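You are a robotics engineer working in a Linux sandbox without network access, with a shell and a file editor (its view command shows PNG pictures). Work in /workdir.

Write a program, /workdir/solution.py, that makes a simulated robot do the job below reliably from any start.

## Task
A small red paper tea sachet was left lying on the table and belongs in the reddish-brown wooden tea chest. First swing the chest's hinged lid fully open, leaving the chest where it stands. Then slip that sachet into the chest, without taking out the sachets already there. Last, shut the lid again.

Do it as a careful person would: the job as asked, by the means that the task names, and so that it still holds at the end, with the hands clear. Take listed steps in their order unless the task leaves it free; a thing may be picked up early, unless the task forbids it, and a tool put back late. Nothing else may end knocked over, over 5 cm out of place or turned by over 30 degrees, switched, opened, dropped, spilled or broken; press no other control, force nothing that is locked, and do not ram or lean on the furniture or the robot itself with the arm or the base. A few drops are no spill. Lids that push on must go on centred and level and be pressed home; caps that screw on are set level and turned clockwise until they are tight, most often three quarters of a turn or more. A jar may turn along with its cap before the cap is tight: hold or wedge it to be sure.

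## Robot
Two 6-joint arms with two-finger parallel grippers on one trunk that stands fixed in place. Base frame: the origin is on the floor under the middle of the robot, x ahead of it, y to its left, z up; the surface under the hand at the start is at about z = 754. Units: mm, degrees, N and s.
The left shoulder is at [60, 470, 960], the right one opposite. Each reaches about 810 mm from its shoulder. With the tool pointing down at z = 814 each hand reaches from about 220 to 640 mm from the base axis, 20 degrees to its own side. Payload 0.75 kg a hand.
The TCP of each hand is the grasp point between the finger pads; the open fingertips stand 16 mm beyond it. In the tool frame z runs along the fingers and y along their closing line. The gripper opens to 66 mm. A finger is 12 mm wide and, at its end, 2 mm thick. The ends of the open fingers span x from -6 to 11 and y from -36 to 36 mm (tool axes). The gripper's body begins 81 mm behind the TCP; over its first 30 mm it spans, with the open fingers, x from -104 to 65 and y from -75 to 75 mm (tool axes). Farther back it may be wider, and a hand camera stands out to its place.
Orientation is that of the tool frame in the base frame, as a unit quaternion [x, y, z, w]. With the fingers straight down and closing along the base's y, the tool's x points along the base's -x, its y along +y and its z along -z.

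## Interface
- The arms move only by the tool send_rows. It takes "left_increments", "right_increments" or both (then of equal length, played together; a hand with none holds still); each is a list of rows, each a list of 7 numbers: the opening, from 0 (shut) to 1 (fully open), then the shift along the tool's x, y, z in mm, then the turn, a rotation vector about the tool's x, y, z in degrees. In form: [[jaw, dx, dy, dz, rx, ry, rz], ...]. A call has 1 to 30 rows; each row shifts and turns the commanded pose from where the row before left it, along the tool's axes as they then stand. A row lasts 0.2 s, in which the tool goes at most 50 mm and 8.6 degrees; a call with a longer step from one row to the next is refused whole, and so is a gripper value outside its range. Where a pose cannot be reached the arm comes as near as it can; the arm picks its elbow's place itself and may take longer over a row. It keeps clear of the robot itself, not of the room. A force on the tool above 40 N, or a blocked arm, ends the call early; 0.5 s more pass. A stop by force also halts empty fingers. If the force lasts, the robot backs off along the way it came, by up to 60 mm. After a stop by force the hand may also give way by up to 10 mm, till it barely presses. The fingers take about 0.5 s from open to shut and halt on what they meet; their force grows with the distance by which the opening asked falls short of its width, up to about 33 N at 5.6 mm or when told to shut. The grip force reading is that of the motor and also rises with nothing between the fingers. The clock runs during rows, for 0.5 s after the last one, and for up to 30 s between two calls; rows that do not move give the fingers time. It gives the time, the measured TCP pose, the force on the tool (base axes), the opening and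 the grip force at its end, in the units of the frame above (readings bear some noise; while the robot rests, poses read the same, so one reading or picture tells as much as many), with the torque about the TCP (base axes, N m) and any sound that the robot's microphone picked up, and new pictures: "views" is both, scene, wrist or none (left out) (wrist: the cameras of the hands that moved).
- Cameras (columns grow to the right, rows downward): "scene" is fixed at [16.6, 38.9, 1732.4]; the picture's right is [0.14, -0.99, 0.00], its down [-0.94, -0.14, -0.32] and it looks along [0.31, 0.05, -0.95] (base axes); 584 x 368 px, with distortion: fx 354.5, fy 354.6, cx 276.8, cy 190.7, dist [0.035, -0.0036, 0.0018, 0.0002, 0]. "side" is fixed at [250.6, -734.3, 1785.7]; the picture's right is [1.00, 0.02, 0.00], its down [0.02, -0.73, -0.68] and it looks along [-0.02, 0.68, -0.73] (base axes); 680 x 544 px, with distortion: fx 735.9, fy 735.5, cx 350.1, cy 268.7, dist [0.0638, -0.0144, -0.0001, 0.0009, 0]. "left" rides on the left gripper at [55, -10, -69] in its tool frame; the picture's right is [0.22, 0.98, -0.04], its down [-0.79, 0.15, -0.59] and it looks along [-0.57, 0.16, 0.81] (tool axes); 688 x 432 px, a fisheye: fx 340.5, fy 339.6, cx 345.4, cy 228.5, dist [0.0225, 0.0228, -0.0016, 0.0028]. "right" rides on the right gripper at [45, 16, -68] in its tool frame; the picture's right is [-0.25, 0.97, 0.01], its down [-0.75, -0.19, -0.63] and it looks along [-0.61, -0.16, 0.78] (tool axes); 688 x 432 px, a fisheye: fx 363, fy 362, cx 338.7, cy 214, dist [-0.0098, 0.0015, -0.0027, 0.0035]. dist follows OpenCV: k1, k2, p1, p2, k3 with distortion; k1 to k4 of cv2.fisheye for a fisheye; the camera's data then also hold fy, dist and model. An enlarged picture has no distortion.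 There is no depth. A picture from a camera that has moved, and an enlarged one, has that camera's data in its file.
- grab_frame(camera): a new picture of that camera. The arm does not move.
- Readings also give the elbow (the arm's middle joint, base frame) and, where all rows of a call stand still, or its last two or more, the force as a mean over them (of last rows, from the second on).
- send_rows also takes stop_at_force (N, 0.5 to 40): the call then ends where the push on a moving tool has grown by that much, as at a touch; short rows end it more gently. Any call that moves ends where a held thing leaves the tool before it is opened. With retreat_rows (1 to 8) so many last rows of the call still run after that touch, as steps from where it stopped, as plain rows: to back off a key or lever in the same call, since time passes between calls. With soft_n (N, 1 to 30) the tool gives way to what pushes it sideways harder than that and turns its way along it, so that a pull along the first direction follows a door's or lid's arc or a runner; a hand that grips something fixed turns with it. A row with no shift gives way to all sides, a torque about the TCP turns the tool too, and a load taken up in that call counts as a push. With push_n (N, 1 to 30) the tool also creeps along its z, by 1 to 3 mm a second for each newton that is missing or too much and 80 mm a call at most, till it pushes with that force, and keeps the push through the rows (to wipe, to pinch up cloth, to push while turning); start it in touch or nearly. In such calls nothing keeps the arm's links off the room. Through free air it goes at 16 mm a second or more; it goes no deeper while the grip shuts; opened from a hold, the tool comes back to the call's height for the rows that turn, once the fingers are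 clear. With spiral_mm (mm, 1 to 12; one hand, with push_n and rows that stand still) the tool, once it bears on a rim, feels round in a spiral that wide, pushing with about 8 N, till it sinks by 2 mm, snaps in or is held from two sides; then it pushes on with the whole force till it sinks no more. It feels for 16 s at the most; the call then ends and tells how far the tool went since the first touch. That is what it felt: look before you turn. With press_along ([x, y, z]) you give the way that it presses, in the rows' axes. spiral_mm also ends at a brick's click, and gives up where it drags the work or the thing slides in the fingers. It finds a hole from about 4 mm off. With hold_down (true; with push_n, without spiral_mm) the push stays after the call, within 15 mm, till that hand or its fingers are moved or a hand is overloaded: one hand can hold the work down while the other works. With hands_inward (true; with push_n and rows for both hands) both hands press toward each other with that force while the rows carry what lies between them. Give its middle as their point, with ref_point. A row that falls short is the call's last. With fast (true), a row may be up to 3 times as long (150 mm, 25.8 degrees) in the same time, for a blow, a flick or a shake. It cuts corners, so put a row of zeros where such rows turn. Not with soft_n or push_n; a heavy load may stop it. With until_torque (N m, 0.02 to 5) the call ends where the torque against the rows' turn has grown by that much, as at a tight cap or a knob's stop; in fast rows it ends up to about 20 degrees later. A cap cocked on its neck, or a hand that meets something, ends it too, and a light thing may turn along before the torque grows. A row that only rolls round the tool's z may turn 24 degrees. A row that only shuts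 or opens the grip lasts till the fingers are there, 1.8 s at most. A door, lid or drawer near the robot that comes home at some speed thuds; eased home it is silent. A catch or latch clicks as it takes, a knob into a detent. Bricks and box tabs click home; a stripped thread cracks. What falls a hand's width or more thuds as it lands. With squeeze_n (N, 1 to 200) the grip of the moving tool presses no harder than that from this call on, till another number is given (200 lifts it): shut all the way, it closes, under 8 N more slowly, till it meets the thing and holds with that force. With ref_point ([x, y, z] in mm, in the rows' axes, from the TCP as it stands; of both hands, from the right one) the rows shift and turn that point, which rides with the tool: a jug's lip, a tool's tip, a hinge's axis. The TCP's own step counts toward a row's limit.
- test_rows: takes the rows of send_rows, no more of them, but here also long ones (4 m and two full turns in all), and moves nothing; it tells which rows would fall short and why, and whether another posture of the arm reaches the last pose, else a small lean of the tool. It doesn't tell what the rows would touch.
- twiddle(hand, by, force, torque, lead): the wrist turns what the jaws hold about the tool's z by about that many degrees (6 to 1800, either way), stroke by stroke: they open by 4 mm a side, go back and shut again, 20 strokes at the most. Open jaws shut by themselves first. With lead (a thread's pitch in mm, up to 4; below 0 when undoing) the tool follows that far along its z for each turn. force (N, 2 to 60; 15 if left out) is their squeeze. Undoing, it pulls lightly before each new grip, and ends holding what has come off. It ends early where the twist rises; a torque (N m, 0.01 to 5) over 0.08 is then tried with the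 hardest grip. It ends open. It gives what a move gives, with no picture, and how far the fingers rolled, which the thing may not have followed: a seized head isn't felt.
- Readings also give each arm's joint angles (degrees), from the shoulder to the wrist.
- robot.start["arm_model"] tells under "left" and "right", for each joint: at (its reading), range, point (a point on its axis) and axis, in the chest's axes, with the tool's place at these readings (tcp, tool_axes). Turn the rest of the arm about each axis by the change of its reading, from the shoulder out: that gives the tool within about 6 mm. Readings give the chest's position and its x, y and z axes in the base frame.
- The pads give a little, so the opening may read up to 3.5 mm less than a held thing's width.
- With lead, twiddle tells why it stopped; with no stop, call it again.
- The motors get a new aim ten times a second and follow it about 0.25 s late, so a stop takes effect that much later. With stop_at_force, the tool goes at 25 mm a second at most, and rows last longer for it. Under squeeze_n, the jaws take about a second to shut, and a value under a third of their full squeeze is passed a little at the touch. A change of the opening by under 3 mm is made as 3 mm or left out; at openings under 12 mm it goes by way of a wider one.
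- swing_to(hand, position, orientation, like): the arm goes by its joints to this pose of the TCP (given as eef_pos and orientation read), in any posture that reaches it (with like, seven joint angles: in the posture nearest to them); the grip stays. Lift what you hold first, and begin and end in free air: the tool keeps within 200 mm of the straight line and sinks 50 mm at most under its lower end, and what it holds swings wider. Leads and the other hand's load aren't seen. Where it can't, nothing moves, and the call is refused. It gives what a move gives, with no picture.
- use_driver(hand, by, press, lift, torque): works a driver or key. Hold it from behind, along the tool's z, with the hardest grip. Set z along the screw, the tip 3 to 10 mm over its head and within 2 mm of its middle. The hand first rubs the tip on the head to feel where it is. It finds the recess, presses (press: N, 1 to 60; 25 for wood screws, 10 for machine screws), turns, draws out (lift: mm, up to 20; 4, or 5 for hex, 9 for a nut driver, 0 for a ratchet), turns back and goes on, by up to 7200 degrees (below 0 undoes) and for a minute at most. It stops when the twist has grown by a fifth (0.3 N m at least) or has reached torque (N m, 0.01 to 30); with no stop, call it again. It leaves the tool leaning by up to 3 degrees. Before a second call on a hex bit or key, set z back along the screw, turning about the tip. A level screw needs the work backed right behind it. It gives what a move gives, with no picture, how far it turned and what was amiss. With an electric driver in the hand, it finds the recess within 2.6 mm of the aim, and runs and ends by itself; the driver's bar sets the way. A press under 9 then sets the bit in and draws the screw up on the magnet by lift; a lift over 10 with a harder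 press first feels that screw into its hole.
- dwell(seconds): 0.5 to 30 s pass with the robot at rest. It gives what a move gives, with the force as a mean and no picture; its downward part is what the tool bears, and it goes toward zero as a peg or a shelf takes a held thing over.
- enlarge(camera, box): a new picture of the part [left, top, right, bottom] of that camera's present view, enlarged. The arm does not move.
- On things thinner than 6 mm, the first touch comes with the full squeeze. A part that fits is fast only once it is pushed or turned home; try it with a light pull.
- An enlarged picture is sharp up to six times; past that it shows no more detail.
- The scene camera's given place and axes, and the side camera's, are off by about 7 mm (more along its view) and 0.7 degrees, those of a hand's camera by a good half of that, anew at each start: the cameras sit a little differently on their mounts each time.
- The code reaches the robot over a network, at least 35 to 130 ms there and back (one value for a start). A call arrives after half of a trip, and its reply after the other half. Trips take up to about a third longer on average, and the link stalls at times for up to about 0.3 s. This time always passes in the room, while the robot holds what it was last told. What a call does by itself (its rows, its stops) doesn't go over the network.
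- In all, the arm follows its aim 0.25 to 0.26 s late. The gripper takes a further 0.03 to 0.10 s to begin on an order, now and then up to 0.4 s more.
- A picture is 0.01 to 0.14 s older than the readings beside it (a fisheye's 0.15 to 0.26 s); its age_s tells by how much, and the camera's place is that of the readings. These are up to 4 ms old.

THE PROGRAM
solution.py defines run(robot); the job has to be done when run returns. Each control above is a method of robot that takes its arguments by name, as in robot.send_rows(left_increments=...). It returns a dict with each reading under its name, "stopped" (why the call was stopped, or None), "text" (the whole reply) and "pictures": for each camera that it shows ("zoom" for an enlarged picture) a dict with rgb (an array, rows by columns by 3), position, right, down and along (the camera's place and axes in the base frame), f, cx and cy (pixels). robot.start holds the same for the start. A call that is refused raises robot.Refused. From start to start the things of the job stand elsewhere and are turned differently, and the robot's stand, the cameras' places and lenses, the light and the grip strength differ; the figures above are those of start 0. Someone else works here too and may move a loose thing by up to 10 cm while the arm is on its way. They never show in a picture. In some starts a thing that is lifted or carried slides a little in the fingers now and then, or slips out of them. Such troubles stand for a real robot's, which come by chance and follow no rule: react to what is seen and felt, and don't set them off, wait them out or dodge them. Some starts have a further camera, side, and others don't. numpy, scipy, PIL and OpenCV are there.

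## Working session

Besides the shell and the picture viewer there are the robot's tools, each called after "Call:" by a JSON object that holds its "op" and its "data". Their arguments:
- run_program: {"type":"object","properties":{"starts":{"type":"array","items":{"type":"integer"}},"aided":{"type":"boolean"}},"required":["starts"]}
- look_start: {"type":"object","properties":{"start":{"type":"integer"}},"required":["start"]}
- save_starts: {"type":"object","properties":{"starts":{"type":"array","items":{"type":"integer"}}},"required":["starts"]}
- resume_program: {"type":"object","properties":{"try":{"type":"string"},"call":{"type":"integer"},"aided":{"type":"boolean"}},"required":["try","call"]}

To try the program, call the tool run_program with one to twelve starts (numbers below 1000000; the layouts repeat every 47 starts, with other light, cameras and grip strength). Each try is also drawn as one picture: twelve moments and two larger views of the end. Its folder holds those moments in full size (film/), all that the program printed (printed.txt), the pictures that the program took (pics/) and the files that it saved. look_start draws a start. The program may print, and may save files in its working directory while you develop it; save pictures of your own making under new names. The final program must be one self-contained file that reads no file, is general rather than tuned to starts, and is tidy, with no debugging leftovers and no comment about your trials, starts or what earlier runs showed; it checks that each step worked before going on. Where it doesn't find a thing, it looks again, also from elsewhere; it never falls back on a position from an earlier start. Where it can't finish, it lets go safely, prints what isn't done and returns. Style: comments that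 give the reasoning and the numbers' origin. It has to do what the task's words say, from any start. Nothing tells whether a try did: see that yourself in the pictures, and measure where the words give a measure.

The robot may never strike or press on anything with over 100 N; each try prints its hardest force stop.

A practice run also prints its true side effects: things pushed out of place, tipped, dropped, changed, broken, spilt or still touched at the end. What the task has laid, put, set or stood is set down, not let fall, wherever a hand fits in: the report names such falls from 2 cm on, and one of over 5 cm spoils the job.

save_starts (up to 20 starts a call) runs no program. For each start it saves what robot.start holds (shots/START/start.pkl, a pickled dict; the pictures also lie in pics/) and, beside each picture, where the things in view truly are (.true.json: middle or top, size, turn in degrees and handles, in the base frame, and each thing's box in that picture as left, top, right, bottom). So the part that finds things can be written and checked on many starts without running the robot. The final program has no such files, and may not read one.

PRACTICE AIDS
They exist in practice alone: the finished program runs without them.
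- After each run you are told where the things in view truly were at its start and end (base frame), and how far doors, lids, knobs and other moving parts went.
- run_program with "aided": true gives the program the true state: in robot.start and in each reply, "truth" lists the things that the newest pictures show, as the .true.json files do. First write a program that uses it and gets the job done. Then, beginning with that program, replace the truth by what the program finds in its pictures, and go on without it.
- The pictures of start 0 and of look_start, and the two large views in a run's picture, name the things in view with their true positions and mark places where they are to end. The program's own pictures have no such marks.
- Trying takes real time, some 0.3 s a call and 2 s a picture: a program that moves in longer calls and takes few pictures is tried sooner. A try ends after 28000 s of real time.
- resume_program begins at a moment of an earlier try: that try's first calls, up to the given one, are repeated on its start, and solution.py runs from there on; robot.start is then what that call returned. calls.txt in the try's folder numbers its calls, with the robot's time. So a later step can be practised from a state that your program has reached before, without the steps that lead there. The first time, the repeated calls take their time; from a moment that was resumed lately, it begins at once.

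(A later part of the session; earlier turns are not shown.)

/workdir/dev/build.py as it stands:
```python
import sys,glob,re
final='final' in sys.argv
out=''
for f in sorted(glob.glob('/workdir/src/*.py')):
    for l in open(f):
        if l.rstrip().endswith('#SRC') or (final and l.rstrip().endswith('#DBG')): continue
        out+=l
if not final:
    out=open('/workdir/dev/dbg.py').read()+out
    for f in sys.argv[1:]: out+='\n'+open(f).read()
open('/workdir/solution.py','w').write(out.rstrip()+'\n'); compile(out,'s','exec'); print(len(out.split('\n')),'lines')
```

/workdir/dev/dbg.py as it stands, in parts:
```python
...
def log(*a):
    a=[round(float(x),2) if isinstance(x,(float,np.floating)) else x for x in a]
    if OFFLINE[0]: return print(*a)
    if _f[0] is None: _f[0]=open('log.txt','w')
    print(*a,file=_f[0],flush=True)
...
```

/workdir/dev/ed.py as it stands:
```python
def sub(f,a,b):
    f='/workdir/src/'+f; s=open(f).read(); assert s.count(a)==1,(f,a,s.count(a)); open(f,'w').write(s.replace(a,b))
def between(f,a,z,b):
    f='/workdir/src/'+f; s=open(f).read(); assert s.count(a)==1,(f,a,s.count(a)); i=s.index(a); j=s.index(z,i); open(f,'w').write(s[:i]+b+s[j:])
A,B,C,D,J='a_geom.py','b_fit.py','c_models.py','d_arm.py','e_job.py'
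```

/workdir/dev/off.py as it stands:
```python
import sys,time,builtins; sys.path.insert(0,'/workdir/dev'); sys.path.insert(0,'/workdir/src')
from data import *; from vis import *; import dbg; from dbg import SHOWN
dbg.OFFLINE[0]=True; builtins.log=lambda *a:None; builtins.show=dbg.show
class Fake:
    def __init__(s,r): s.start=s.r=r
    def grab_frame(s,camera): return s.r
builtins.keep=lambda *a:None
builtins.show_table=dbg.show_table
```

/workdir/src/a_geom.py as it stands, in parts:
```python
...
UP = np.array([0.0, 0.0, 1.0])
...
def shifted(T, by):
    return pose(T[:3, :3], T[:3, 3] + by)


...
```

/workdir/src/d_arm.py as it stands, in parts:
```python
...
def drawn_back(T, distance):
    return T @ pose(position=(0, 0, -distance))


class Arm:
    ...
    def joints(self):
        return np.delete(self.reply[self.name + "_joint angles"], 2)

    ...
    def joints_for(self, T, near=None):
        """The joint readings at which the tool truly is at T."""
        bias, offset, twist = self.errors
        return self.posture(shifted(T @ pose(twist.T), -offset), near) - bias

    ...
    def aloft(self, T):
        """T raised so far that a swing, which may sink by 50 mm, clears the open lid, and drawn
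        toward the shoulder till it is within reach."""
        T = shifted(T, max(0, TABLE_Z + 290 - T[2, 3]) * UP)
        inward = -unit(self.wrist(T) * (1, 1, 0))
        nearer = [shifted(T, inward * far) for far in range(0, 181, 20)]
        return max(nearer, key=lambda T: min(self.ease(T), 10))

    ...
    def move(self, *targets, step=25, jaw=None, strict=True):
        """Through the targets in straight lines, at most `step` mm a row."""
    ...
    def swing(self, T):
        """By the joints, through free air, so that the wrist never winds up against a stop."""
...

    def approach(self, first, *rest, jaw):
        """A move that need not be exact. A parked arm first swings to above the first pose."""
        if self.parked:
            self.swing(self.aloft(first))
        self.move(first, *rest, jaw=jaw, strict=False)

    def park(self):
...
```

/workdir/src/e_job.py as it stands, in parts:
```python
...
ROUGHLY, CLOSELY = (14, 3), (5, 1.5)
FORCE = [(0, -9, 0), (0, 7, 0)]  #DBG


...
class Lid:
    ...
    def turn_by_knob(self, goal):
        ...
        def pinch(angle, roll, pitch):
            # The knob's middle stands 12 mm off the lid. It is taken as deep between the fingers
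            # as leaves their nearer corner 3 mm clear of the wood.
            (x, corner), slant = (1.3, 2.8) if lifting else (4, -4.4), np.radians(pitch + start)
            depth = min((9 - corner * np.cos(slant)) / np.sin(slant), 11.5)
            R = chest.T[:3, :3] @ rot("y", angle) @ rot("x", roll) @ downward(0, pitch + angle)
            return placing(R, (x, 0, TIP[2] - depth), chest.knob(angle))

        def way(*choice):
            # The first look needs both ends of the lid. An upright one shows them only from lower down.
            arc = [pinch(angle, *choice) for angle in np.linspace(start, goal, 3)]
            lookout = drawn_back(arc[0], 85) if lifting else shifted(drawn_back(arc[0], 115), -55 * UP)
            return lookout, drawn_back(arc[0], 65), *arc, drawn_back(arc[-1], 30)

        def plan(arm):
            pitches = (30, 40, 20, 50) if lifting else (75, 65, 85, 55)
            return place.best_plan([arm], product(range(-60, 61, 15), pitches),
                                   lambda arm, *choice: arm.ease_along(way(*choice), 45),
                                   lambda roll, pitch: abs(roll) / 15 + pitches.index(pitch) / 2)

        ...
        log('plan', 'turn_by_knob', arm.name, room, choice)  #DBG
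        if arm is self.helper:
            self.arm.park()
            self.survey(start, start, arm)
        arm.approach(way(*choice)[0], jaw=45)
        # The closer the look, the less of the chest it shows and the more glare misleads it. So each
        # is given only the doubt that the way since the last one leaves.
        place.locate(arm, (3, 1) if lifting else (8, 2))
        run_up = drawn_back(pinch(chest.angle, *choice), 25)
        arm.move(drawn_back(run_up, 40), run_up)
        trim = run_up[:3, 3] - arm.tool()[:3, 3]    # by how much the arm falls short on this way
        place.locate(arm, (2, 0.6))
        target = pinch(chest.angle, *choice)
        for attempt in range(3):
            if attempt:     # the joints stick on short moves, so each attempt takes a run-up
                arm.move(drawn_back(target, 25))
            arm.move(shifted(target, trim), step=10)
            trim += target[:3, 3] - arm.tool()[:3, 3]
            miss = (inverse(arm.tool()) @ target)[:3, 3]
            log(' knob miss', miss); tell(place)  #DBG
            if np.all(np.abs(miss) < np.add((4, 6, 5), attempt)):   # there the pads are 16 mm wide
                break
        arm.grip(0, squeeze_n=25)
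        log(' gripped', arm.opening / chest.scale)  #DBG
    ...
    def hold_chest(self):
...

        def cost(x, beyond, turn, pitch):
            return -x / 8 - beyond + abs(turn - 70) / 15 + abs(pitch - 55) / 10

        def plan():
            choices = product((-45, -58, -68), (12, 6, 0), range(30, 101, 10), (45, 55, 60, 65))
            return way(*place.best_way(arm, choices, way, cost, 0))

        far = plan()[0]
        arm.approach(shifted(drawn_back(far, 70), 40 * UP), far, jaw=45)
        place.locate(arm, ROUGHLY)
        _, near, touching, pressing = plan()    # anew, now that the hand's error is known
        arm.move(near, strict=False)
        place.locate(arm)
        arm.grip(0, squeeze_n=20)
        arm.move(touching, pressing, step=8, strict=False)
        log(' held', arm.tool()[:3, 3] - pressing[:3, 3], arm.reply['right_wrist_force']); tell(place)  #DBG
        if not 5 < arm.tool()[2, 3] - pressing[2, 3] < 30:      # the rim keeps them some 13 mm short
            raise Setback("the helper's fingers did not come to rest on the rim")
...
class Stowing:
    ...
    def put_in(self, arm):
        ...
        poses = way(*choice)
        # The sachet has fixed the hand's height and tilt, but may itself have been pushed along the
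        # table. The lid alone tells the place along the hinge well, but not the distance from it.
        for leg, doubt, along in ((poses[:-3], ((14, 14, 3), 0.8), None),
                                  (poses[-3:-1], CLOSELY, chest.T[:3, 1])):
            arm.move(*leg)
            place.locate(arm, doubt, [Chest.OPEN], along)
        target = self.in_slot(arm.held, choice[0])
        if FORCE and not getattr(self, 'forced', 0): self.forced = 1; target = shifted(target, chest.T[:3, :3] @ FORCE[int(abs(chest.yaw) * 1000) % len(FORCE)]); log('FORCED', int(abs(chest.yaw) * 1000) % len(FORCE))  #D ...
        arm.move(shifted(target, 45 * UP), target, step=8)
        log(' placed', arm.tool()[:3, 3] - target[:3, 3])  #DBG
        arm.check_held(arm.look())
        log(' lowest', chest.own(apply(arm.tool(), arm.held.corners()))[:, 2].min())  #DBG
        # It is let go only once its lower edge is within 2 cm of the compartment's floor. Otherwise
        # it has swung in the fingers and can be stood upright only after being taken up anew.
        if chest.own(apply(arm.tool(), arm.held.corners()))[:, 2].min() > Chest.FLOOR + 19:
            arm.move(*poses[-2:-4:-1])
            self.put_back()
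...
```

```bash
cd /workdir && dev/sm 032; awk '/stowed/{n++} n>=3' runs/032_start60/log.txt | sed -e 's/  */ /g' -e 's/sachet.*//' | cut -c1-170 | head -90
```

```text
8: SC9 <13> k g13 <49> <77> <92> SC92 SC91 pick:l25 a-0.3 H94 H86 H87 H93 low42 !!the sachet caught on the compartment's edge!! SC92 pick:l29 a-0.8 H95 H87 H91 H87 low19 SC91 in23/1 SC92 <92> k g13 <47> <0> SC2 | sh 0.71 0.91 l.82 r.82 t 233 [-5. -1. 0. -0.6] lid -0.0 sachet [434.0, 217.0, 768.0] -92.0 34 58.0
13: SC0 <6> k g13 <45> <74> <92> SC93 SC93 pick:r15 a-0.0 H92 H80 H79 H88 low20 SC93 in32/1 SC93 <92> k g11 <45> <0> SC0 | sh 0.69 0.9 l.86 r.83 t 187 [1. 3. 0. -0.6] lid -0.0 sachet [457.0, -93.0, 775.0] -104.0 35 60.0
20: SC1 <0> k g13 <48> <75> <92> SC92 SC93 pick:l21 !!the sachet is no longer where it was!! SC93 pick:l11 a0.2 H85 H71 H77 H86 low46 STOP(stopped in row 7 (left hand): the held thing left the t) !!stopped in row 7 (left hand): the held thing left the tool; th!! SC93 pick:l15 a0.0 H80 H72 H82 H86 low12 SC93 in19/3 SC93 <92> k g11 <44> <0> SC1 | sh 0.62 0.0 l.84 r.75 r.67 r.72 t 269 [2. -2. 0. -0.6] lid -0.0 sachet [431.0, 27.0, 778.0] 91.0 35 59.0
34: SC2 <0> k g13 <49> <77> <92> SC93 SC93 pick:l23 a-0.3 H89 H84 H84 H86 low49 !!the sachet caught on the compartment's edge!! SC93 pick:l19 a0.1 H89 H87 H89 H87 low20 SC93 in29/0 SC93 <92> k g11 <44> <0> SC2 | sh 0.64 0.89 l.88 r.74 r.78 r.8 t 253 [-2. -3. 0. 0.] lid -0.0 sachet [425.0, 199.0, 780.0] -82.0 35 61.0
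44: SC0 <0> k g11 <48> <77> <92> SC93 SC93 pick:l11 a-0.7 H91 H88 H85 H66 low11 SC93 in21/2 SC93 <92> k g11 <45> <0> SC0 | sh 0.62 0.9 l.89 r.8 r.83 t 198 [4. 1. 0. -0.6] lid -0.0 sachet [444.0, 112.0, 780.0] 96.0 35 58.0
60: SC10 <6> k g13 <44> <75> <92> SC91 SC91 pick:r21 a-0.5 H95 H84 H84 H78 low48 !!the sachet caught on the compartment's edge!! SC91 pick:r20 a0.5 H89 H83 H79 H73 low13 SC93 in35/3 SC91 <92> k k g0 !!the fingers missed the knob!! SC92 <92> k k k g0 !!the fingers missed the knob!! SC92 <92> STOP(row 3: the arm can't take that pose from this posture; short by 18.0) STOP(row 1: the arm can't take that pose from this posture; short by 19.0) STOP(row 2: the arm can't take that pose from this posture; short by 10.0) !!the helper's fingers did not come to rest on the rim!! SC91 <92> k g13 <44> <0> SC1 | sh 0.61 0.83 l.83 r.82 t 373 [22. -33. 0. -8.4] lid -0.0 sachet [465.0, -112.0, 774.0] 68.0 34 60.0
66: SC9 <0> k g13 <43> <74> <92> SC89 SC90 pick:r11 a0.8 H99 H81 H87 H79 low14 SC90 in30/1 SC90 <92> k g11 <44> <0> SC2 | sh 0.67 0.92 l.8 r.79 r.74 r.91 t 188 [0. 2. 0. 3.5] lid -0.0 sachet [553.0, -49.0, 779.0] -75.0 35 63.0
 stowed [35. 0. 0. 0. 3. 1. 0. 0.]
chest scene [522.8 3.5 750. ] -12.9 0.99 90.97 0.75
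 TRUTH chest moved [ 1. -3. 0. 0.] lid 91.3 
 swing l 192.5 [ 379.8 32.1 1037.8] [-1.2 4.1 -9.1] [ 60. 30. 56. -16. 84. 46.] None
 move l 193.3 [ 375.4 37.3 1014.8] err [ 0.1 0.8 -0.1] [-0.1 -0.1 0.2] F [13.8, -23.7, 7.1] op 65.7 q [ 60. 29. 60. -17. 79. 48.]
 [fit27]
 sight chest [ 8.3 -2.9 6. ] [ 0.1 1.6 -0.3] angle 93.32 share 0.77
 survey 92.0 [-0.1 0.1 0.5 2.2 -1.8 0.7 0.6 11.7 7.5] [ 6.7 -1.9 5.1] [ 0.1 1.5 -0.2]
 TRUTH chest moved [ 1. -3. 0. 0.] lid 91.3 
plan hold_chest right 32.77 (-45, 12, 70, 55)
 swing r 198.2 [ 395.2 -226.6 1042.8] [-0.2 -1.4 0.4] [ 23. -14. 125. 60. 32. -75.] None
 move r 200.3 [ 422.1 -164.9 890.5] err [ 0.6 -0.4 0.1] [ 0.1 0.1 -0.4] F [-9.9, -6.2, 5.2] op 45.2 q [ 29. 13. 128. 120. 25. -139.]
 [fit28]
 sight chest [ 2.5 -2.6 3.6] [-0.6 0.2 1. ] angle 92.0 share 0.67
plan hold_chest right 18.27 (-45, 12, 90, 55)
 move r 203.6 [ 448. -123.3 831. ] err [-0.5 -0.7 -0.6] [ 0. 0.2 -0.1] F [-12.7, -4.6, 5.3] op 45.2 q [ 26. 32. 111. 100. 38. -136.]
 [fit29]
 sight chest [-2.1 0.6 -2.8] [ 1.4 -0.7 -0.8] angle 92.0 share 0.65
 grip 207.3 0 {'squeeze_n': 20} 0.0 19.7
 move r 208.9 [ 447.1 -127.2 793.3] err [ 1.6 4.2 11.9] [ 0.1 -1.4 -0.6] F [0.5, 1.0, 15.2] op 0.0 q [ 26. 37. 109. 102. 41. -140.]
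 held [ 1.6 4.2 11.9] [0.5, 1.0, 15.2]
 TRUTH chest moved [ 1. -2. 0. 0.] lid 91.3 
plan turn_by_knob left 15.13 (15, 75)
 move l 211.9 [516.9 35.6 939.6] err [-0.7 1. -4.1] [0.1 0.5 0.4] F [1.4, -3.7, 6.1] op 44.8 q [ 52. 36. 95. -138. 36. 147.]
 [fit30]
 sight chest [-6. 1.6 -3.4] [-0.4 -0.9 0.3] angle 92.0 share 0.77
 move l 215.3 [593.7 -5.2 971.4] err [-1.2 0.3 -5.9] [0.3 0.4 0.4] F [-16.0, 14.0, 3.5] op 44.8 q [ 48. 46. 66. -114. 21. 117.]
 [fit31]
 sight chest [-1.2 2.1 -1.7] [-0.1 -0.3 0.1] angle 92.0 share 0.79
 move l 218.0 [616.2 -16.9 970.9] err [-5.4 -5.3 -8.3] [1. 0.8 0.4] F [-15.1, 14.6, 6.4] op 44.8 q [ 47. 53. 54. -94. 19. 97.]
 knob miss [-2.6 6.9 0.2]
 TRUTH chest moved [ 12. -16. 0. -3.5] lid 92.0 
 move l 219.0 [593.7 -5.2 971.4] err [-0. -0.8 -2.1] [ 0.2 0.2 -0. ] F [17.8, -15.7, -7.3] op 44.8 q [ 48. 47. 64. -108. 21. 112.]
 move l 220.2 [620.4 -11.2 973.3] err [-1.5 -0.3 -6.5] [0.1 0.4 0.1] F [-16.4, 14.2, 6.6] op 44.8 q [ 46. 52. 54. -96. 19. 98.]
 knob miss [ 2.1 -6.2 -0.5]
 TRUTH chest moved [ 11. -16. 0. -3.5] lid 92.0 
 grip 221.8 0 {'squeeze_n': 25} 0.0 17.7
 gripped 0.0
 move r 224.6 [ 424.3 -228.5 977.1] err [-2.3 -0.4 -4.5] [-0.5 0.6 0.2] F [11.6, 2.9, -5.2] op 0.0 q [ 11. 6. 118. 71. 54. -111.]
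 move r 225.5 [ 422. -228.9 1040. ] err [ 0.3 -1.6 -2.8] [0.1 0.5 0. ] F [0.0, -0.2, -8.7] op 0.0 q [ 11. -0. 112. 63. 59. -96.]
 swing r 227.6 [ 270.2 -456.2 1079.1] [ 3.7 1.9 -3.7] [ 2. -27. 113. 2. 95. 1.] None
 let go
 TRUTH chest moved [ 10. -17. 0. -4.] lid 92.0 
SETBACK the fingers missed the knob
 move l 229.1 [560.6 20.2 999.9] err [ 0.2 -0.7 -2.2] [-0.2 0.2 0.2] F [15.5, -15.1, -4.8] op 0.0 q [ 48. 36. 78. -114. 22. 119.]
 move l 230.0 [ 560.8 19.5 1040. ] err [-0.2 -0.3 -1.3] [0.1 0.2 0.3] F [-1.0, 2.2, -7.7] op 0.0 q [ 48. 33. 75. -98. 21. 101.]
 swing l 232.7 [ 266.7 446.6 1075.1] [ 3.7 -0.4 -3.3] [ 9. -27. 114. -2. 95. 8.] None
chest scene [534.3 -5.4 750. ] -17.07 0.99 91.62 0.77
 TRUTH chest moved [ 10. -17. 0. -4.] lid 92.0 
 swing l 236.1 [ 399. 56.7 1035.3] [-1.8 4.6 -9.1] [ 54. 24. 65. -10. 76. 22.] None
 move l 237.4 [ 396.8 60.8 1014.4] err [0.1 0.7 0.3] [-0.1 -0.1 0. ] F [14.2, -17.1, 3.7] op 66.1 q [ 54. 24. 69. -10. 70. 23.]
 [fit32]
 sight chest [ 4.7 -1.8 0.9] [ 0.2 0.5 -0.2] angle 93.34 share 0.74
 survey 92.0 [-0.2 0.3 0.3 2.2 -1.8 0.6 -0.2 11.5 9.3] [ 4. -1.5 0.7] [ 0.2 0.4 -0.2]
 TRUTH chest moved [ 10. -17. 0. -4.] lid 92.0 
plan hold_chest right 31.16 (-45, 12, 70, 60)
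 swing r 242.5 [ 386.4 -231.2 1040.8] [ 0.1 -0.5 0.7] [ 25. -17. 131. 72. 25. -84.] None
 move r 244.7 [ 419.4 -168.9 886.2] err [-0.3 -0.5 2. ] [-0.1 0.1 -0.2] F [-9.8, -6.8, 5.0] op 44.5 q [ 30. 14. 132. 141. 30. -157.]
 [fit33]
 sight chest [ 1.2 -0. -1.7] [ 0.4 -0.4 -0.1] angle 92.0 share 0.65
plan hold_chest right 26.27 (-45, 12, 80, 45)
 move r 248.0 [ 451.8 -124.7 830.3] err [ 0.3 -0.4 0.5] [0.3 0.1 0.1] F [-10.5, -7.2, 4.6] op 44.5 q [ 32. 27. 112. 88. 21. -110.]
 [fit34]
 sight chest [ 0.1 -0.3 0.4] [-0. 0.1 0.1] angle 92.0 share 0.7
 grip 251.7 0 {'squeeze_n': 20} 0.0 0.1
 move r 253.5 [ 449.6 -129.1 793.4] err [ 1.3 5.3 10.4] [ 0.1 -1.4 -0.5] F [0.1, 3.4, 14.0] op 0.0 q [ 32. 32. 112. 105. 22. -128.]
 held [ 1.3 5.3 10.4] [0.1, 3.4, 14.0]
 TRUTH chest moved [ 10. -17. 0. -4.] lid 92.0 
plan turn_by_knob left 6.82 (15, 75)
 move l 256.3 [530.6 27.1 939.2] err [-1.9 0.3 -3.3] [ 0. 0.7 -0.1] F [-12.1, 11.1, 4.1] op 44.8 q [ 50. 36. 91. -144. 30. 150.]
 [fit35]
 sight chest [-3.6 1.8 0.2] [-0.2 -0.6 0.5] angle 92.0 share 0.77
 move l 259.5 [604.2 -19.2 971. ] err [-1.3 0.1 -6.8] [0.3 0.3 0.1] F [-14.6, 13.4, 6.0] op 44.8 q [ 46. 50. 60. -108. 16. 110.]
 [fit36]
 sight chest [-2.2 1.5 -1.1] [-0.2 -0.4 0.2] angle 92.0 share 0.75
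 move l 262.1 [625.9 -32.2 971.4] err [-6.1 -5.8 -9.2] [0.7 0.6 0.6] F [-16.2, 16.6, 9.0] op 45.2 q [ 46. 57. 44. -73. 15. 74.]
 knob miss [-2.6 7.6 0.1]
 TRUTH chest moved [ 22. -33. 0. -8.4] lid 92.0 
 move l 263.3 [604.2 -19.2 971. ] err [ 1.8 2.7 -2.7] [0.1 0.1 0. ] F [16.1, -14.0, -11.0] op 44.8 q [ 46. 50. 58. -102. 15. 104.]
 move l 264.5 [630.7 -26.3 973.8] err [-0.2 1.3 -7.7] [-0.3 0.7 0.3] F [-13.2, 15.0, 8.8] op 44.8 q [ 45. 56. 45. -71. 15. 72.]
 knob miss [ 1.8 -9.1 -0.8]
 TRUTH chest moved [ 22. -33. 0. -8.4] lid 92.0 
 move l 265.6 [604.2 -19.2 971. ] err [-0.4 -0.1 -2.3] [ 0. 0.2 -0.1] F [16.1, -13.6, -9.3] op 44.8 q [ 46. 50. 57. -100. 15. 102.]
 move l 266.8 [624.8 -33.3 972.3] err [-0.3 0.2 -7.5] [-0.1 0.6 0.5] F [-12.5, 16.4, 7.3] op 44.8 q [ 46. 57. 44. -71. 16. 72.]
 knob miss [ 0.3 0.9 -0.4]
 TRUTH chest moved [ 21. -33. 0. -8.4] lid 92.0 
 grip 268.3 0 {'squeeze_n': 25} 0.0 20.0
 gripped 0.0
 move r 271.1 [ 407.9 -207.6 993.4] err [-1.6 -0.9 -4. ] [ 0.3 0.6 -0.2] F [12.2, 6.9, -2.0] op 0.0 q [ 23. -4. 121. 52. 36. -76.]
 move r 272.2 [ 406.3 -208.5 1040. ] err [-0.3 -2.3 -2.4] [-0. 0.6 -0.1] F [-1.3, 0.8, -9.0] op 0.0 q [ 23. -8. 114. 43. 44. -64.]
```

```bash
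cd /workdir && grep -h -B2 -A1 "STOP None" runs/032_start60/log.txt | sed -e 's/  */ /g' | cut -c1-170 | head -5; echo; for f in runs/02[1-9]_*/log.txt runs/03*/log.txt; do grep -m1 -H -B1 "STOP None" $f | head -1 | sed -e 's/  */ /g' | cut -c1-170; done; cat dev/t_mc.py
```

```text
plan hold_chest right 18.79 (-45, 12, 60, 55)
 swing r 289.8 [ 373.2 -210.3 1038.4] [ 0.7 -1.5 -0.8] [ 40. -18. 129. -8. 15. 10.] None
STOP None ['clock: 291.1', "right hand out of reach, approached as far as the arm can: row 3 (row 3: the arm can't take that pose from this posture; short by 18.0 mm and 
 move r 291.1 [ 416.4 -161.4 890.3] err [-44.7 -37.6 97.1] [0.2 0.2 0. ] F [-0.9, 3.9, 4.9] op 45.2 q [ 40. -13. 136. -36. 3. 38.]
--

runs/022_start9/log.txt-plan turn_by_knob left 2.65 (-60, 20)
runs/026_start150/log.txt-plan put_in right -11.95 (58, True, 1, 25)
runs/029_start106/log.txt-plan turn_by_knob left 3.68 (30, 85)
runs/029_start59/log.txt-plan turn_by_knob left 8.07 (30, 85)
runs/030_start26/log.txt- swing r 32.7 [ 267.2 -212.6 1033.4] [ 1.9 -0.3 -7.2] [ 50. -34. 146. 5. 10. -5.] None
runs/032_start60/log.txt- swing r 289.8 [ 373.2 -210.3 1038.4] [ 0.7 -1.5 -0.8] [ 40. -18. 129. -8. 15. 10.] None
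# kinematic Monte Carlo of the whole job with the real planner; sights are stubbed
from off import *; import e_job; from e_job import *
o=[]; builtins.tell=lambda j:0
def lg(*a):
    if a[0].startswith('plan'):
        a=(a[0][5:],)+a[1:] if len(a[0])>4 else a[1:]
        if a[2]<(4 if a[0][:4] in('turn','hold','push') else 0): o.append(f'{a[0]}:{a[1][0]}{a[2]:.0f}{a[3]}'.replace(' ',''))
builtins.log=lg
class Kin:
    class Refused(Exception): pass
    def __init__(s,st): s.start=dict(start(st)); s.r=dict(s.start)
    def put(s,a,T,q):
        s.r=dict(s.r); s.r.update({a.name+'_eef_pos':T[:3,3],a.name+'_orientation':Rotation.from_matrix(T[:3,:3]).as_quat(),a.name+'_joint angles':np.insert(q,2,0),'stopped':None,'text':''})
    def check(s,a,T,q,q0,op):
        f=sys._getframe(2)
        while f.f_code.co_name in('_send','move','approach','grip','swing','let_go'): f=f.f_back
        w=f.f_code.co_name+':'+a.name[0]
        if np.linalg.norm(a.wrist(T))>602: bad.add(w+':reach')
        elif abs(q[4])<6 and abs(q[3]-q0[3])>15: bad.add(w+':sing')
        elif (q<a.LOW).any() or (q>a.HIGH).any() or abs(q-q0).max()>180: bad.add(w+':lim%d'%(1+np.argmax(np.maximum(a.LOW-q,q-a.HIGH))))
        elif box_distance(apply(T,hand_outline(op)),*PLATFORM).min()<-3: bad.add(w+':plate')
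    def send_rows(s,left_increments=None,right_increments=None,**k):
        a=s.arms[left_increments is None]; T=s.T[a.name]; q=a.joints
        for r in left_increments or right_increments:
            T=T@pose(from_rotvec(r[4:]),r[1:4]); q0,q=q,a.posture(T,q); s.check(a,T,q,q0,r[0]*66)
        s.T[a.name]=T; s.put(a,T,q); s.r[a.name+'_opening']=r[0]*66 or {8:60,25:12}.get(k.get('squeeze_n'),a.opening if not k else 0)
        return s.r
    def swing_to(s,hand,position,orientation,like):
        a=s.arms[hand=='right']; T=pose(Rotation.from_quat(orientation).as_matrix(),position); q=np.delete(like,2)
        s.check(a,T,q,q,66); s.T[hand]=T; s.put(a,T,q); return s.r
Arm._leading=lambda s,q:s.forward(q); Arm.check_held=lambda s,v=None:None
def loc(self,arm,doubt=None,angles=None,along=None):
    if angles is not None and np.ptp(angles)>0: self.chest.angle=nxt.pop(0)
Workplace.locate=loc
def cd(arm,sachet,hover,T,jaw): arm.approach(hover,T,jaw=jaw); return 0
Stowing.come_down=staticmethod(cd)
for seed in range(int(sys.argv[1]),int(sys.argv[2]),2):
    rng=np.random.default_rng(seed); st=seed%47 if len(sys.argv)<4 else int(rng.choice(sys.argv[3:]))
    rb=Kin(st); p=Workplace(rb); rb.arms=p.arms; rb.T={a.name:a.read() for a in p.arms}
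    c,ts=tchest(st); c.T[2,3]=750; d=np.r_[rng.normal(0,10,2),0]
    p.chest=Chest(pose(rot('z',c.yaw+rng.normal(0,3)),c.T[:3,3]+d),c.scale,c.angle); o.clear(); bad=set()
    for a in p.arms: a.estimate=np.r_[rng.normal(0,1,6)*(.5,.5,1,2,2,2),0,0,rng.normal(0,5)]
    L,S=Lid(p),Stowing(p); S.slot=-109; nxt=[p.chest.angle,rng.uniform(42,50),76,92,92,rng.uniform(40,55),0]
    park=lambda:[a.park() for a in p.arms]
    m=rng.random()<.5
    sa=Sachet(pose(rot('z',ts['yaw']+90+m*rng.uniform(-90,90)),np.r_[ts['centre'][:2]+m*rng.uniform(-70,70,2),752.5]+d),p.chest.scale)
    try:
        park(); L.open(); park()
        room,arm,ch=S.plan_pick(sa)
        if room>=6: S.pick(sa,arm,ch); S.put_in(arm)
        park(); L.shut(); park()
    except Setback as e: o.append(str(e))
    if o or bad: print(seed,st,*o,*sorted(bad),flush=True)
```

```bash
cd /workdir/dev && cat > /tmp/e5.py <<'E'
import sys; sys.path.insert(0,'/workdir/dev')
from ed import *
sub(D,'''        self.move(first, *rest, jaw=jaw, strict=False)
''','''        self.move(*poses, jaw=jaw, strict=False)
        if abs(self.joints[4]) < 5:     # a straight move stalls where the wrist is straight too
            log('SETBACK straight')  #DBG
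            self.swing(poses[-1])
''')
sub(D,"def approach(self, first, *rest, jaw):","def approach(self, *poses, jaw):")
sub(D,"self.swing(self.aloft(first))","self.swing(self.aloft(poses[0]))")
sub(J,'''        def way(*choice):
            # The first look needs both ends''','''        def before(T, distance):
            # At an upright lid the fingers come in almost level, and sagging would catch its rim.
            return shifted(drawn_back(T, distance), 9 * (not lifting) * UP)

        def way(*choice):
            # The first look needs both ends''')
sub(J,"return lookout, drawn_back(arc[0], 65), *arc","return lookout, before(arc[0], 65), *arc")
sub(J,"run_up = drawn_back(pinch(chest.angle, *choice), 25)","run_up = before(pinch(chest.angle, *choice), 25)")
sub(J,"arm.move(drawn_back(target, 25))","arm.move(before(target, 25))")
between(J,"        if FORCE and not","        arm.move(shifted(target, 45 * UP)","")
sub(J,"FORCE = [(0, -9, 0), (0, 7, 0)]  #DBG\n","")
sub(J,'''        far = plan()[0]
''','''        far = plan()[0]
        far = min((way(-45, 12, t, 60)[0] for t in range(30, 101, 2)), key=lambda T: abs(arm.joints_for(T)[3]))  #DBG FORCE
''')
E
python3 /tmp/e5.py; cd ..; python3 dev/build.py
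```

```text
1574 lines
```

Call:
{"op": "run_program", "data": {"starts": [26,60,13,107,59,43,17,68], "aided": true}}

```text
start 26: the program ran to its end; ended at 201 s after 170 calls; force stops 0; side effects: none; picture: runs/033_start26/film.png
truly, at the start (base frame, mm): tea chest lid middle [542.0, 135.0, 815.0], turned to -0.0 degrees (shut 0.0, open 92.0); tea sachet middle [355.0, -1.0, 750.0], turned 88.0 degrees; napkin middle [283.0, -296.0, 749.0], its own corners [[341.0, -207.0, 748.0], [341.0, -208.0, 750.0], [314.0, -395.0, 749.0], [316.0, -395.0, 748.0]], 52% lying open; tea chest middle [542.0, 135.0, 769.0], turned -108.0 degrees; fork middle [409.0, -276.0, 754.0], turned -112.0 degrees
truly, at the end (base frame, mm): tea chest lid middle [539.0, 138.0, 818.0], turned to 2.2 degrees (shut 0.0, open 92.0); tea sachet middle [473.0, 49.0, 774.0], turned -106.0 degrees; napkin middle [283.0, -296.0, 749.0], its own corners [[341.0, -207.0, 748.0], [341.0, -208.0, 750.0], [314.0, -395.0, 749.0], [316.0, -395.0, 748.0]], 52% lying open; fork middle [409.0, -276.0, 754.0], turned -112.0 degrees; bread plate middle [543.0, -344.0, 758.0], turned 115.0 degrees
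truly, parts that move: tea chest lid turns from 0 (shut) to 92 (open) degrees: -0 at the start, -0 to 92 on the way, 2.2 at the end
Done: the sachet is in the chest and the lid is shut.

start 60: the program ran to its end; ended at 201 s after 170 calls; force stops 0; side effects: none; picture: runs/033_start60/film.png
truly, at the start (base frame, mm): tea chest lid middle [523.0, -3.0, 827.0], turned to 6.2 degrees (shut 0.0, open 92.0); tea sachet middle [352.0, -177.0, 750.0], turned -106.0 degrees; tea sachet middle [479.0, 44.0, 783.0], turned -103.0 degrees; tea sachet middle [496.0, 115.0, 783.0], turned -103.0 degrees; tea sachet middle [462.0, -25.0, 783.0], turned -103.0 degrees; napkin middle [256.0, -394.0, 748.0], its own corners [[306.0, -300.0, 748.0], [305.0, -301.0, 749.0], [294.0, -489.0, 749.0], [297.0, -489.0, 748.0]], 52% lying open; tea chest middle [520.0, -2.0, 770.0], turned -103.0 degrees; fork middle [414.0, -425.0, 754.0], turned -47.0 degrees; bread plate middle [544.0, -339.0, 758.0], turned 112.0 degrees
truly, at the end (base frame, mm): tea chest lid middle [520.0, -5.0, 819.0], turned to -0.0 degrees (shut 0.0, open 92.0); tea sachet middle [455.0, -102.0, 775.0], turned -103.0 degrees; napkin middle [256.0, -394.0, 748.0], its own corners [[306.0, -300.0, 748.0], [305.0, -301.0, 749.0], [294.0, -489.0, 749.0], [297.0, -489.0, 748.0]], 52% lying open; fork middle [414.0, -425.0, 754.0], turned -47.0 degrees; bread plate middle [544.0, -339.0, 758.0], turned 112.0 degrees
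truly, parts that move: tea chest lid turns from 0 (shut) to 92 (open) degrees: 6.2 at the start, -0 to 91.2 on the way, -0 at the end
Done: the sachet is in the chest and the lid is shut.

start 13: the program ran to its end; ended at 194 s after 170 calls; force stops 0; side effects: none; picture: runs/033_start13/film.png
truly, at the start (base frame, mm): tea chest lid middle [523.0, -3.0, 827.0], turned to 6.2 degrees (shut 0.0, open 92.0); tea sachet middle [352.0, -177.0, 750.0], turned -106.0 degrees; tea sachet middle [479.0, 44.0, 783.0], turned -103.0 degrees; tea sachet middle [462.0, -25.0, 783.0], turned -103.0 degrees; tea sachet middle [496.0, 115.0, 783.0], turned -103.0 degrees; tea chest middle [520.0, -3.0, 770.0], turned -103.0 degrees; napkin middle [255.0, -394.0, 748.0], its own corners [[306.0, -300.0, 748.0], [305.0, -301.0, 749.0], [294.0, -489.0, 749.0], [296.0, -489.0, 748.0]], 52% lying open; fork middle [413.0, -425.0, 754.0], turned -47.0 degrees
truly, at the end (base frame, mm): tea chest lid middle [518.0, -5.0, 819.0], turned to -0.0 degrees (shut 0.0, open 92.0); tea sachet middle [454.0, -100.0, 775.0], turned -104.0 degrees; napkin middle [255.0, -394.0, 748.0], its own corners [[306.0, -300.0, 748.0], [305.0, -301.0, 749.0], [294.0, -489.0, 749.0], [296.0, -489.0, 748.0]], 52% lying open; fork middle [413.0, -425.0, 754.0], turned -47.0 degrees; bread plate middle [543.0, -340.0, 758.0], turned 112.0 degrees
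truly, parts that move: tea chest lid turns from 0 (shut) to 92 (open) degrees: 6.2 at the start, -0 to 91.8 on the way, -0 at the end
Done: the sachet is in the chest and the lid is shut.

start 107: the program ran to its end; ended at 203 s after 171 calls; force stops 0; side effects: none; picture: runs/033_start107/film.png
truly, at the start (base frame, mm): tea chest lid middle [523.0, -3.0, 827.0], turned to 6.2 degrees (shut 0.0, open 92.0); tea sachet middle [352.0, -177.0, 750.0], turned -106.0 degrees; tea sachet middle [479.0, 44.0, 783.0], turned -103.0 degrees; tea sachet middle [462.0, -25.0, 783.0], turned -103.0 degrees; tea sachet middle [496.0, 115.0, 783.0], turned -103.0 degrees; napkin middle [255.0, -394.0, 748.0], its own corners [[306.0, -300.0, 748.0], [305.0, -301.0, 749.0], [294.0, -489.0, 749.0], [296.0, -489.0, 748.0]], 52% lying open; bread plate middle [543.0, -340.0, 758.0], turned 112.0 degrees; fork middle [413.0, -425.0, 754.0], turned -47.0 degrees; tea chest middle [520.0, -3.0, 770.0], turned -103.0 degrees
truly, at the end (base frame, mm): tea chest lid middle [520.0, -7.0, 819.0], turned to -0.0 degrees (shut 0.0, open 92.0); tea sachet middle [454.0, -104.0, 775.0], turned -103.0 degrees; napkin middle [255.0, -394.0, 748.0], its own corners [[306.0, -300.0, 748.0], [305.0, -301.0, 749.0], [294.0, -489.0, 749.0], [296.0, -489.0, 748.0]], 52% lying open; fork middle [413.0, -425.0, 754.0], turned -47.0 degrees; bread plate middle [543.0, -340.0, 758.0], turned 112.0 degrees
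truly, parts that move: tea chest lid turns from 0 (shut) to 92 (open) degrees: 6.2 at the start, -0 to 92 on the way, -0 at the end
Done: the sachet is in the chest and the lid is shut.

start 59: the program ran to its end; ended at 256 s after 217 calls; force stops 0; side effects: none; picture: runs/033_start59/film.png
truly, at the start (base frame, mm): tea chest lid middle [597.0, 40.0, 858.0], turned to 17.1 degrees (shut 0.0, open 92.0); tea sachet middle [414.0, -132.0, 760.0], turned -23.0 degrees; tea sachet middle [525.0, 11.0, 796.0], turned -97.0 degrees; tea sachet middle [535.0, 87.0, 796.0], turned -97.0 degrees; tea sachet middle [545.0, 165.0, 796.0], turned -97.0 degrees; tea sachet middle [551.0, 164.0, 796.0], turned -97.0 degrees; tea sachet middle [558.0, 162.0, 796.0], turned -97.0 degrees; tea sachet middle [564.0, 161.0, 796.0], turned -97.0 degrees
truly, at the end (base frame, mm): tea chest lid middle [587.0, 38.0, 834.0], turned to -0.0 degrees (shut 0.0, open 92.0); tea sachet middle [526.0, -72.0, 787.0], turned -99.0 degrees; napkin middle [373.0, -384.0, 758.0], its own corners [[421.0, -289.0, 758.0], [420.0, -290.0, 759.0], [414.0, -478.0, 758.0], [417.0, -478.0, 758.0]], 52% lying open; fork middle [496.0, -385.0, 763.0], turned -103.0 degrees
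truly, parts that move: tea chest lid turns from 0 (shut) to 92 (open) degrees: 17.1 at the start, -0 to 92 on the way, -0 at the end
Setback while trying to put the sachet into the chest: the sachet is no longer where it was
Setback while trying to shut the lid: the arm fell short
Done: the sachet is in the chest and the lid is shut.

start 43: the program ran to its end; ended at 208 s after 184 calls; force stops 0; side effects: none; picture: runs/033_start43/film.png
truly, at the start (base frame, mm): tea chest lid middle [584.0, 68.0, 843.0], turned to 7.9 degrees (shut 0.0, open 92.0); tea sachet middle [453.0, -110.0, 760.0], turned 84.0 degrees; tea sachet middle [496.0, 160.0, 795.0], turned -73.0 degrees; tea sachet middle [518.0, 87.0, 795.0], turned -73.0 degrees; tea chest middle [580.0, 66.0, 781.0], turned -73.0 degrees
truly, at the end (base frame, mm): tea chest lid middle [576.0, 71.0, 832.0], turned to -0.0 degrees (shut 0.0, open 92.0); tea sachet middle [572.0, -49.0, 786.0], turned 109.0 degrees; napkin middle [395.0, -393.0, 758.0], its own corners [[439.0, -297.0, 758.0], [438.0, -298.0, 759.0], [440.0, -486.0, 758.0], [442.0, -486.0, 758.0]], 52% lying open; fork middle [533.0, -339.0, 763.0], turned -88.0 degrees
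truly, parts that move: tea chest lid turns from 0 (shut) to 92 (open) degrees: 7.9 at the start, -0 to 92 on the way, -0 at the end
Setback while trying to put the sachet into the chest: the sachet is no longer where it was
Done: the sachet is in the chest and the lid is shut.

start 17: the program ran to its end; ended at 198 s after 168 calls; force stops 0; side effects: none; picture: runs/033_start17/film.png
truly, at the start (base frame, mm): tea chest lid middle [474.0, 217.0, 817.0], turned to -0.0 degrees (shut 0.0, open 92.0); tea sachet middle [253.0, 76.0, 750.0], turned 56.0 degrees; tea chest middle [474.0, 217.0, 769.0], turned -93.0 degrees; napkin middle [241.0, -316.0, 748.0], its own corners [[295.0, -224.0, 748.0], [294.0, -225.0, 749.0], [276.0, -413.0, 749.0], [278.0, -413.0, 748.0]], 52% lying open
truly, at the end (base frame, mm): tea chest lid middle [467.0, 222.0, 819.0], turned to 1.8 degrees (shut 0.0, open 92.0); tea sachet middle [425.0, 117.0, 774.0], turned 89.0 degrees; napkin middle [241.0, -316.0, 748.0], its own corners [[295.0, -224.0, 748.0], [294.0, -225.0, 749.0], [276.0, -413.0, 749.0], [278.0, -413.0, 748.0]], 52% lying open; fork middle [373.0, -314.0, 754.0], turned -82.0 degrees; bread plate middle [536.0, -290.0, 758.0], turned 63.0 degrees; tea chest middle [466.0, 222.0, 769.0], turned -91.0 degrees
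truly, parts that move: tea chest lid turns from 0 (shut) to 92 (open) degrees: -0 at the start, -0 to 92 on the way, 1.8 at the end
Done: the sachet is in the chest and the lid is shut.

start 68: the program ran to its end; ended at 244 s after 195 calls; force stops 0; side effects: none; picture: runs/033_start68/film.png
truly, at the start (base frame, mm): tea chest lid middle [589.0, 38.0, 851.0], turned to 15.1 degrees (shut 0.0, open 92.0); tea sachet middle [398.0, -81.0, 760.0], turned -139.0 degrees; tea sachet middle [485.0, 112.0, 795.0], turned -65.0 degrees; tea sachet middle [517.0, 44.0, 795.0], turned -65.0 degrees; tea sachet middle [548.0, -22.0, 795.0], turned -65.0 degrees; tea chest middle [580.0, 34.0, 781.0], turned -65.0 degrees
truly, at the end (base frame, mm): tea chest lid middle [582.0, 35.0, 831.0], turned to -0.0 degrees (shut 0.0, open 92.0); tea sachet middle [592.0, -84.0, 786.0], turned -65.0 degrees; napkin middle [412.0, -439.0, 758.0], its own corners [[450.0, -340.0, 758.0], [450.0, -341.0, 759.0], [463.0, -529.0, 759.0], [465.0, -529.0, 758.0]], 52% lying open
truly, parts that move: tea chest lid turns from 0 (shut) to 92 (open) degrees: 15.1 at the start, -0 to 92 on the way, -0 at the end
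Setback while trying to put the sachet into the chest: the sachet is no longer where it was
Done: the sachet is in the chest and the lid is shut.
```

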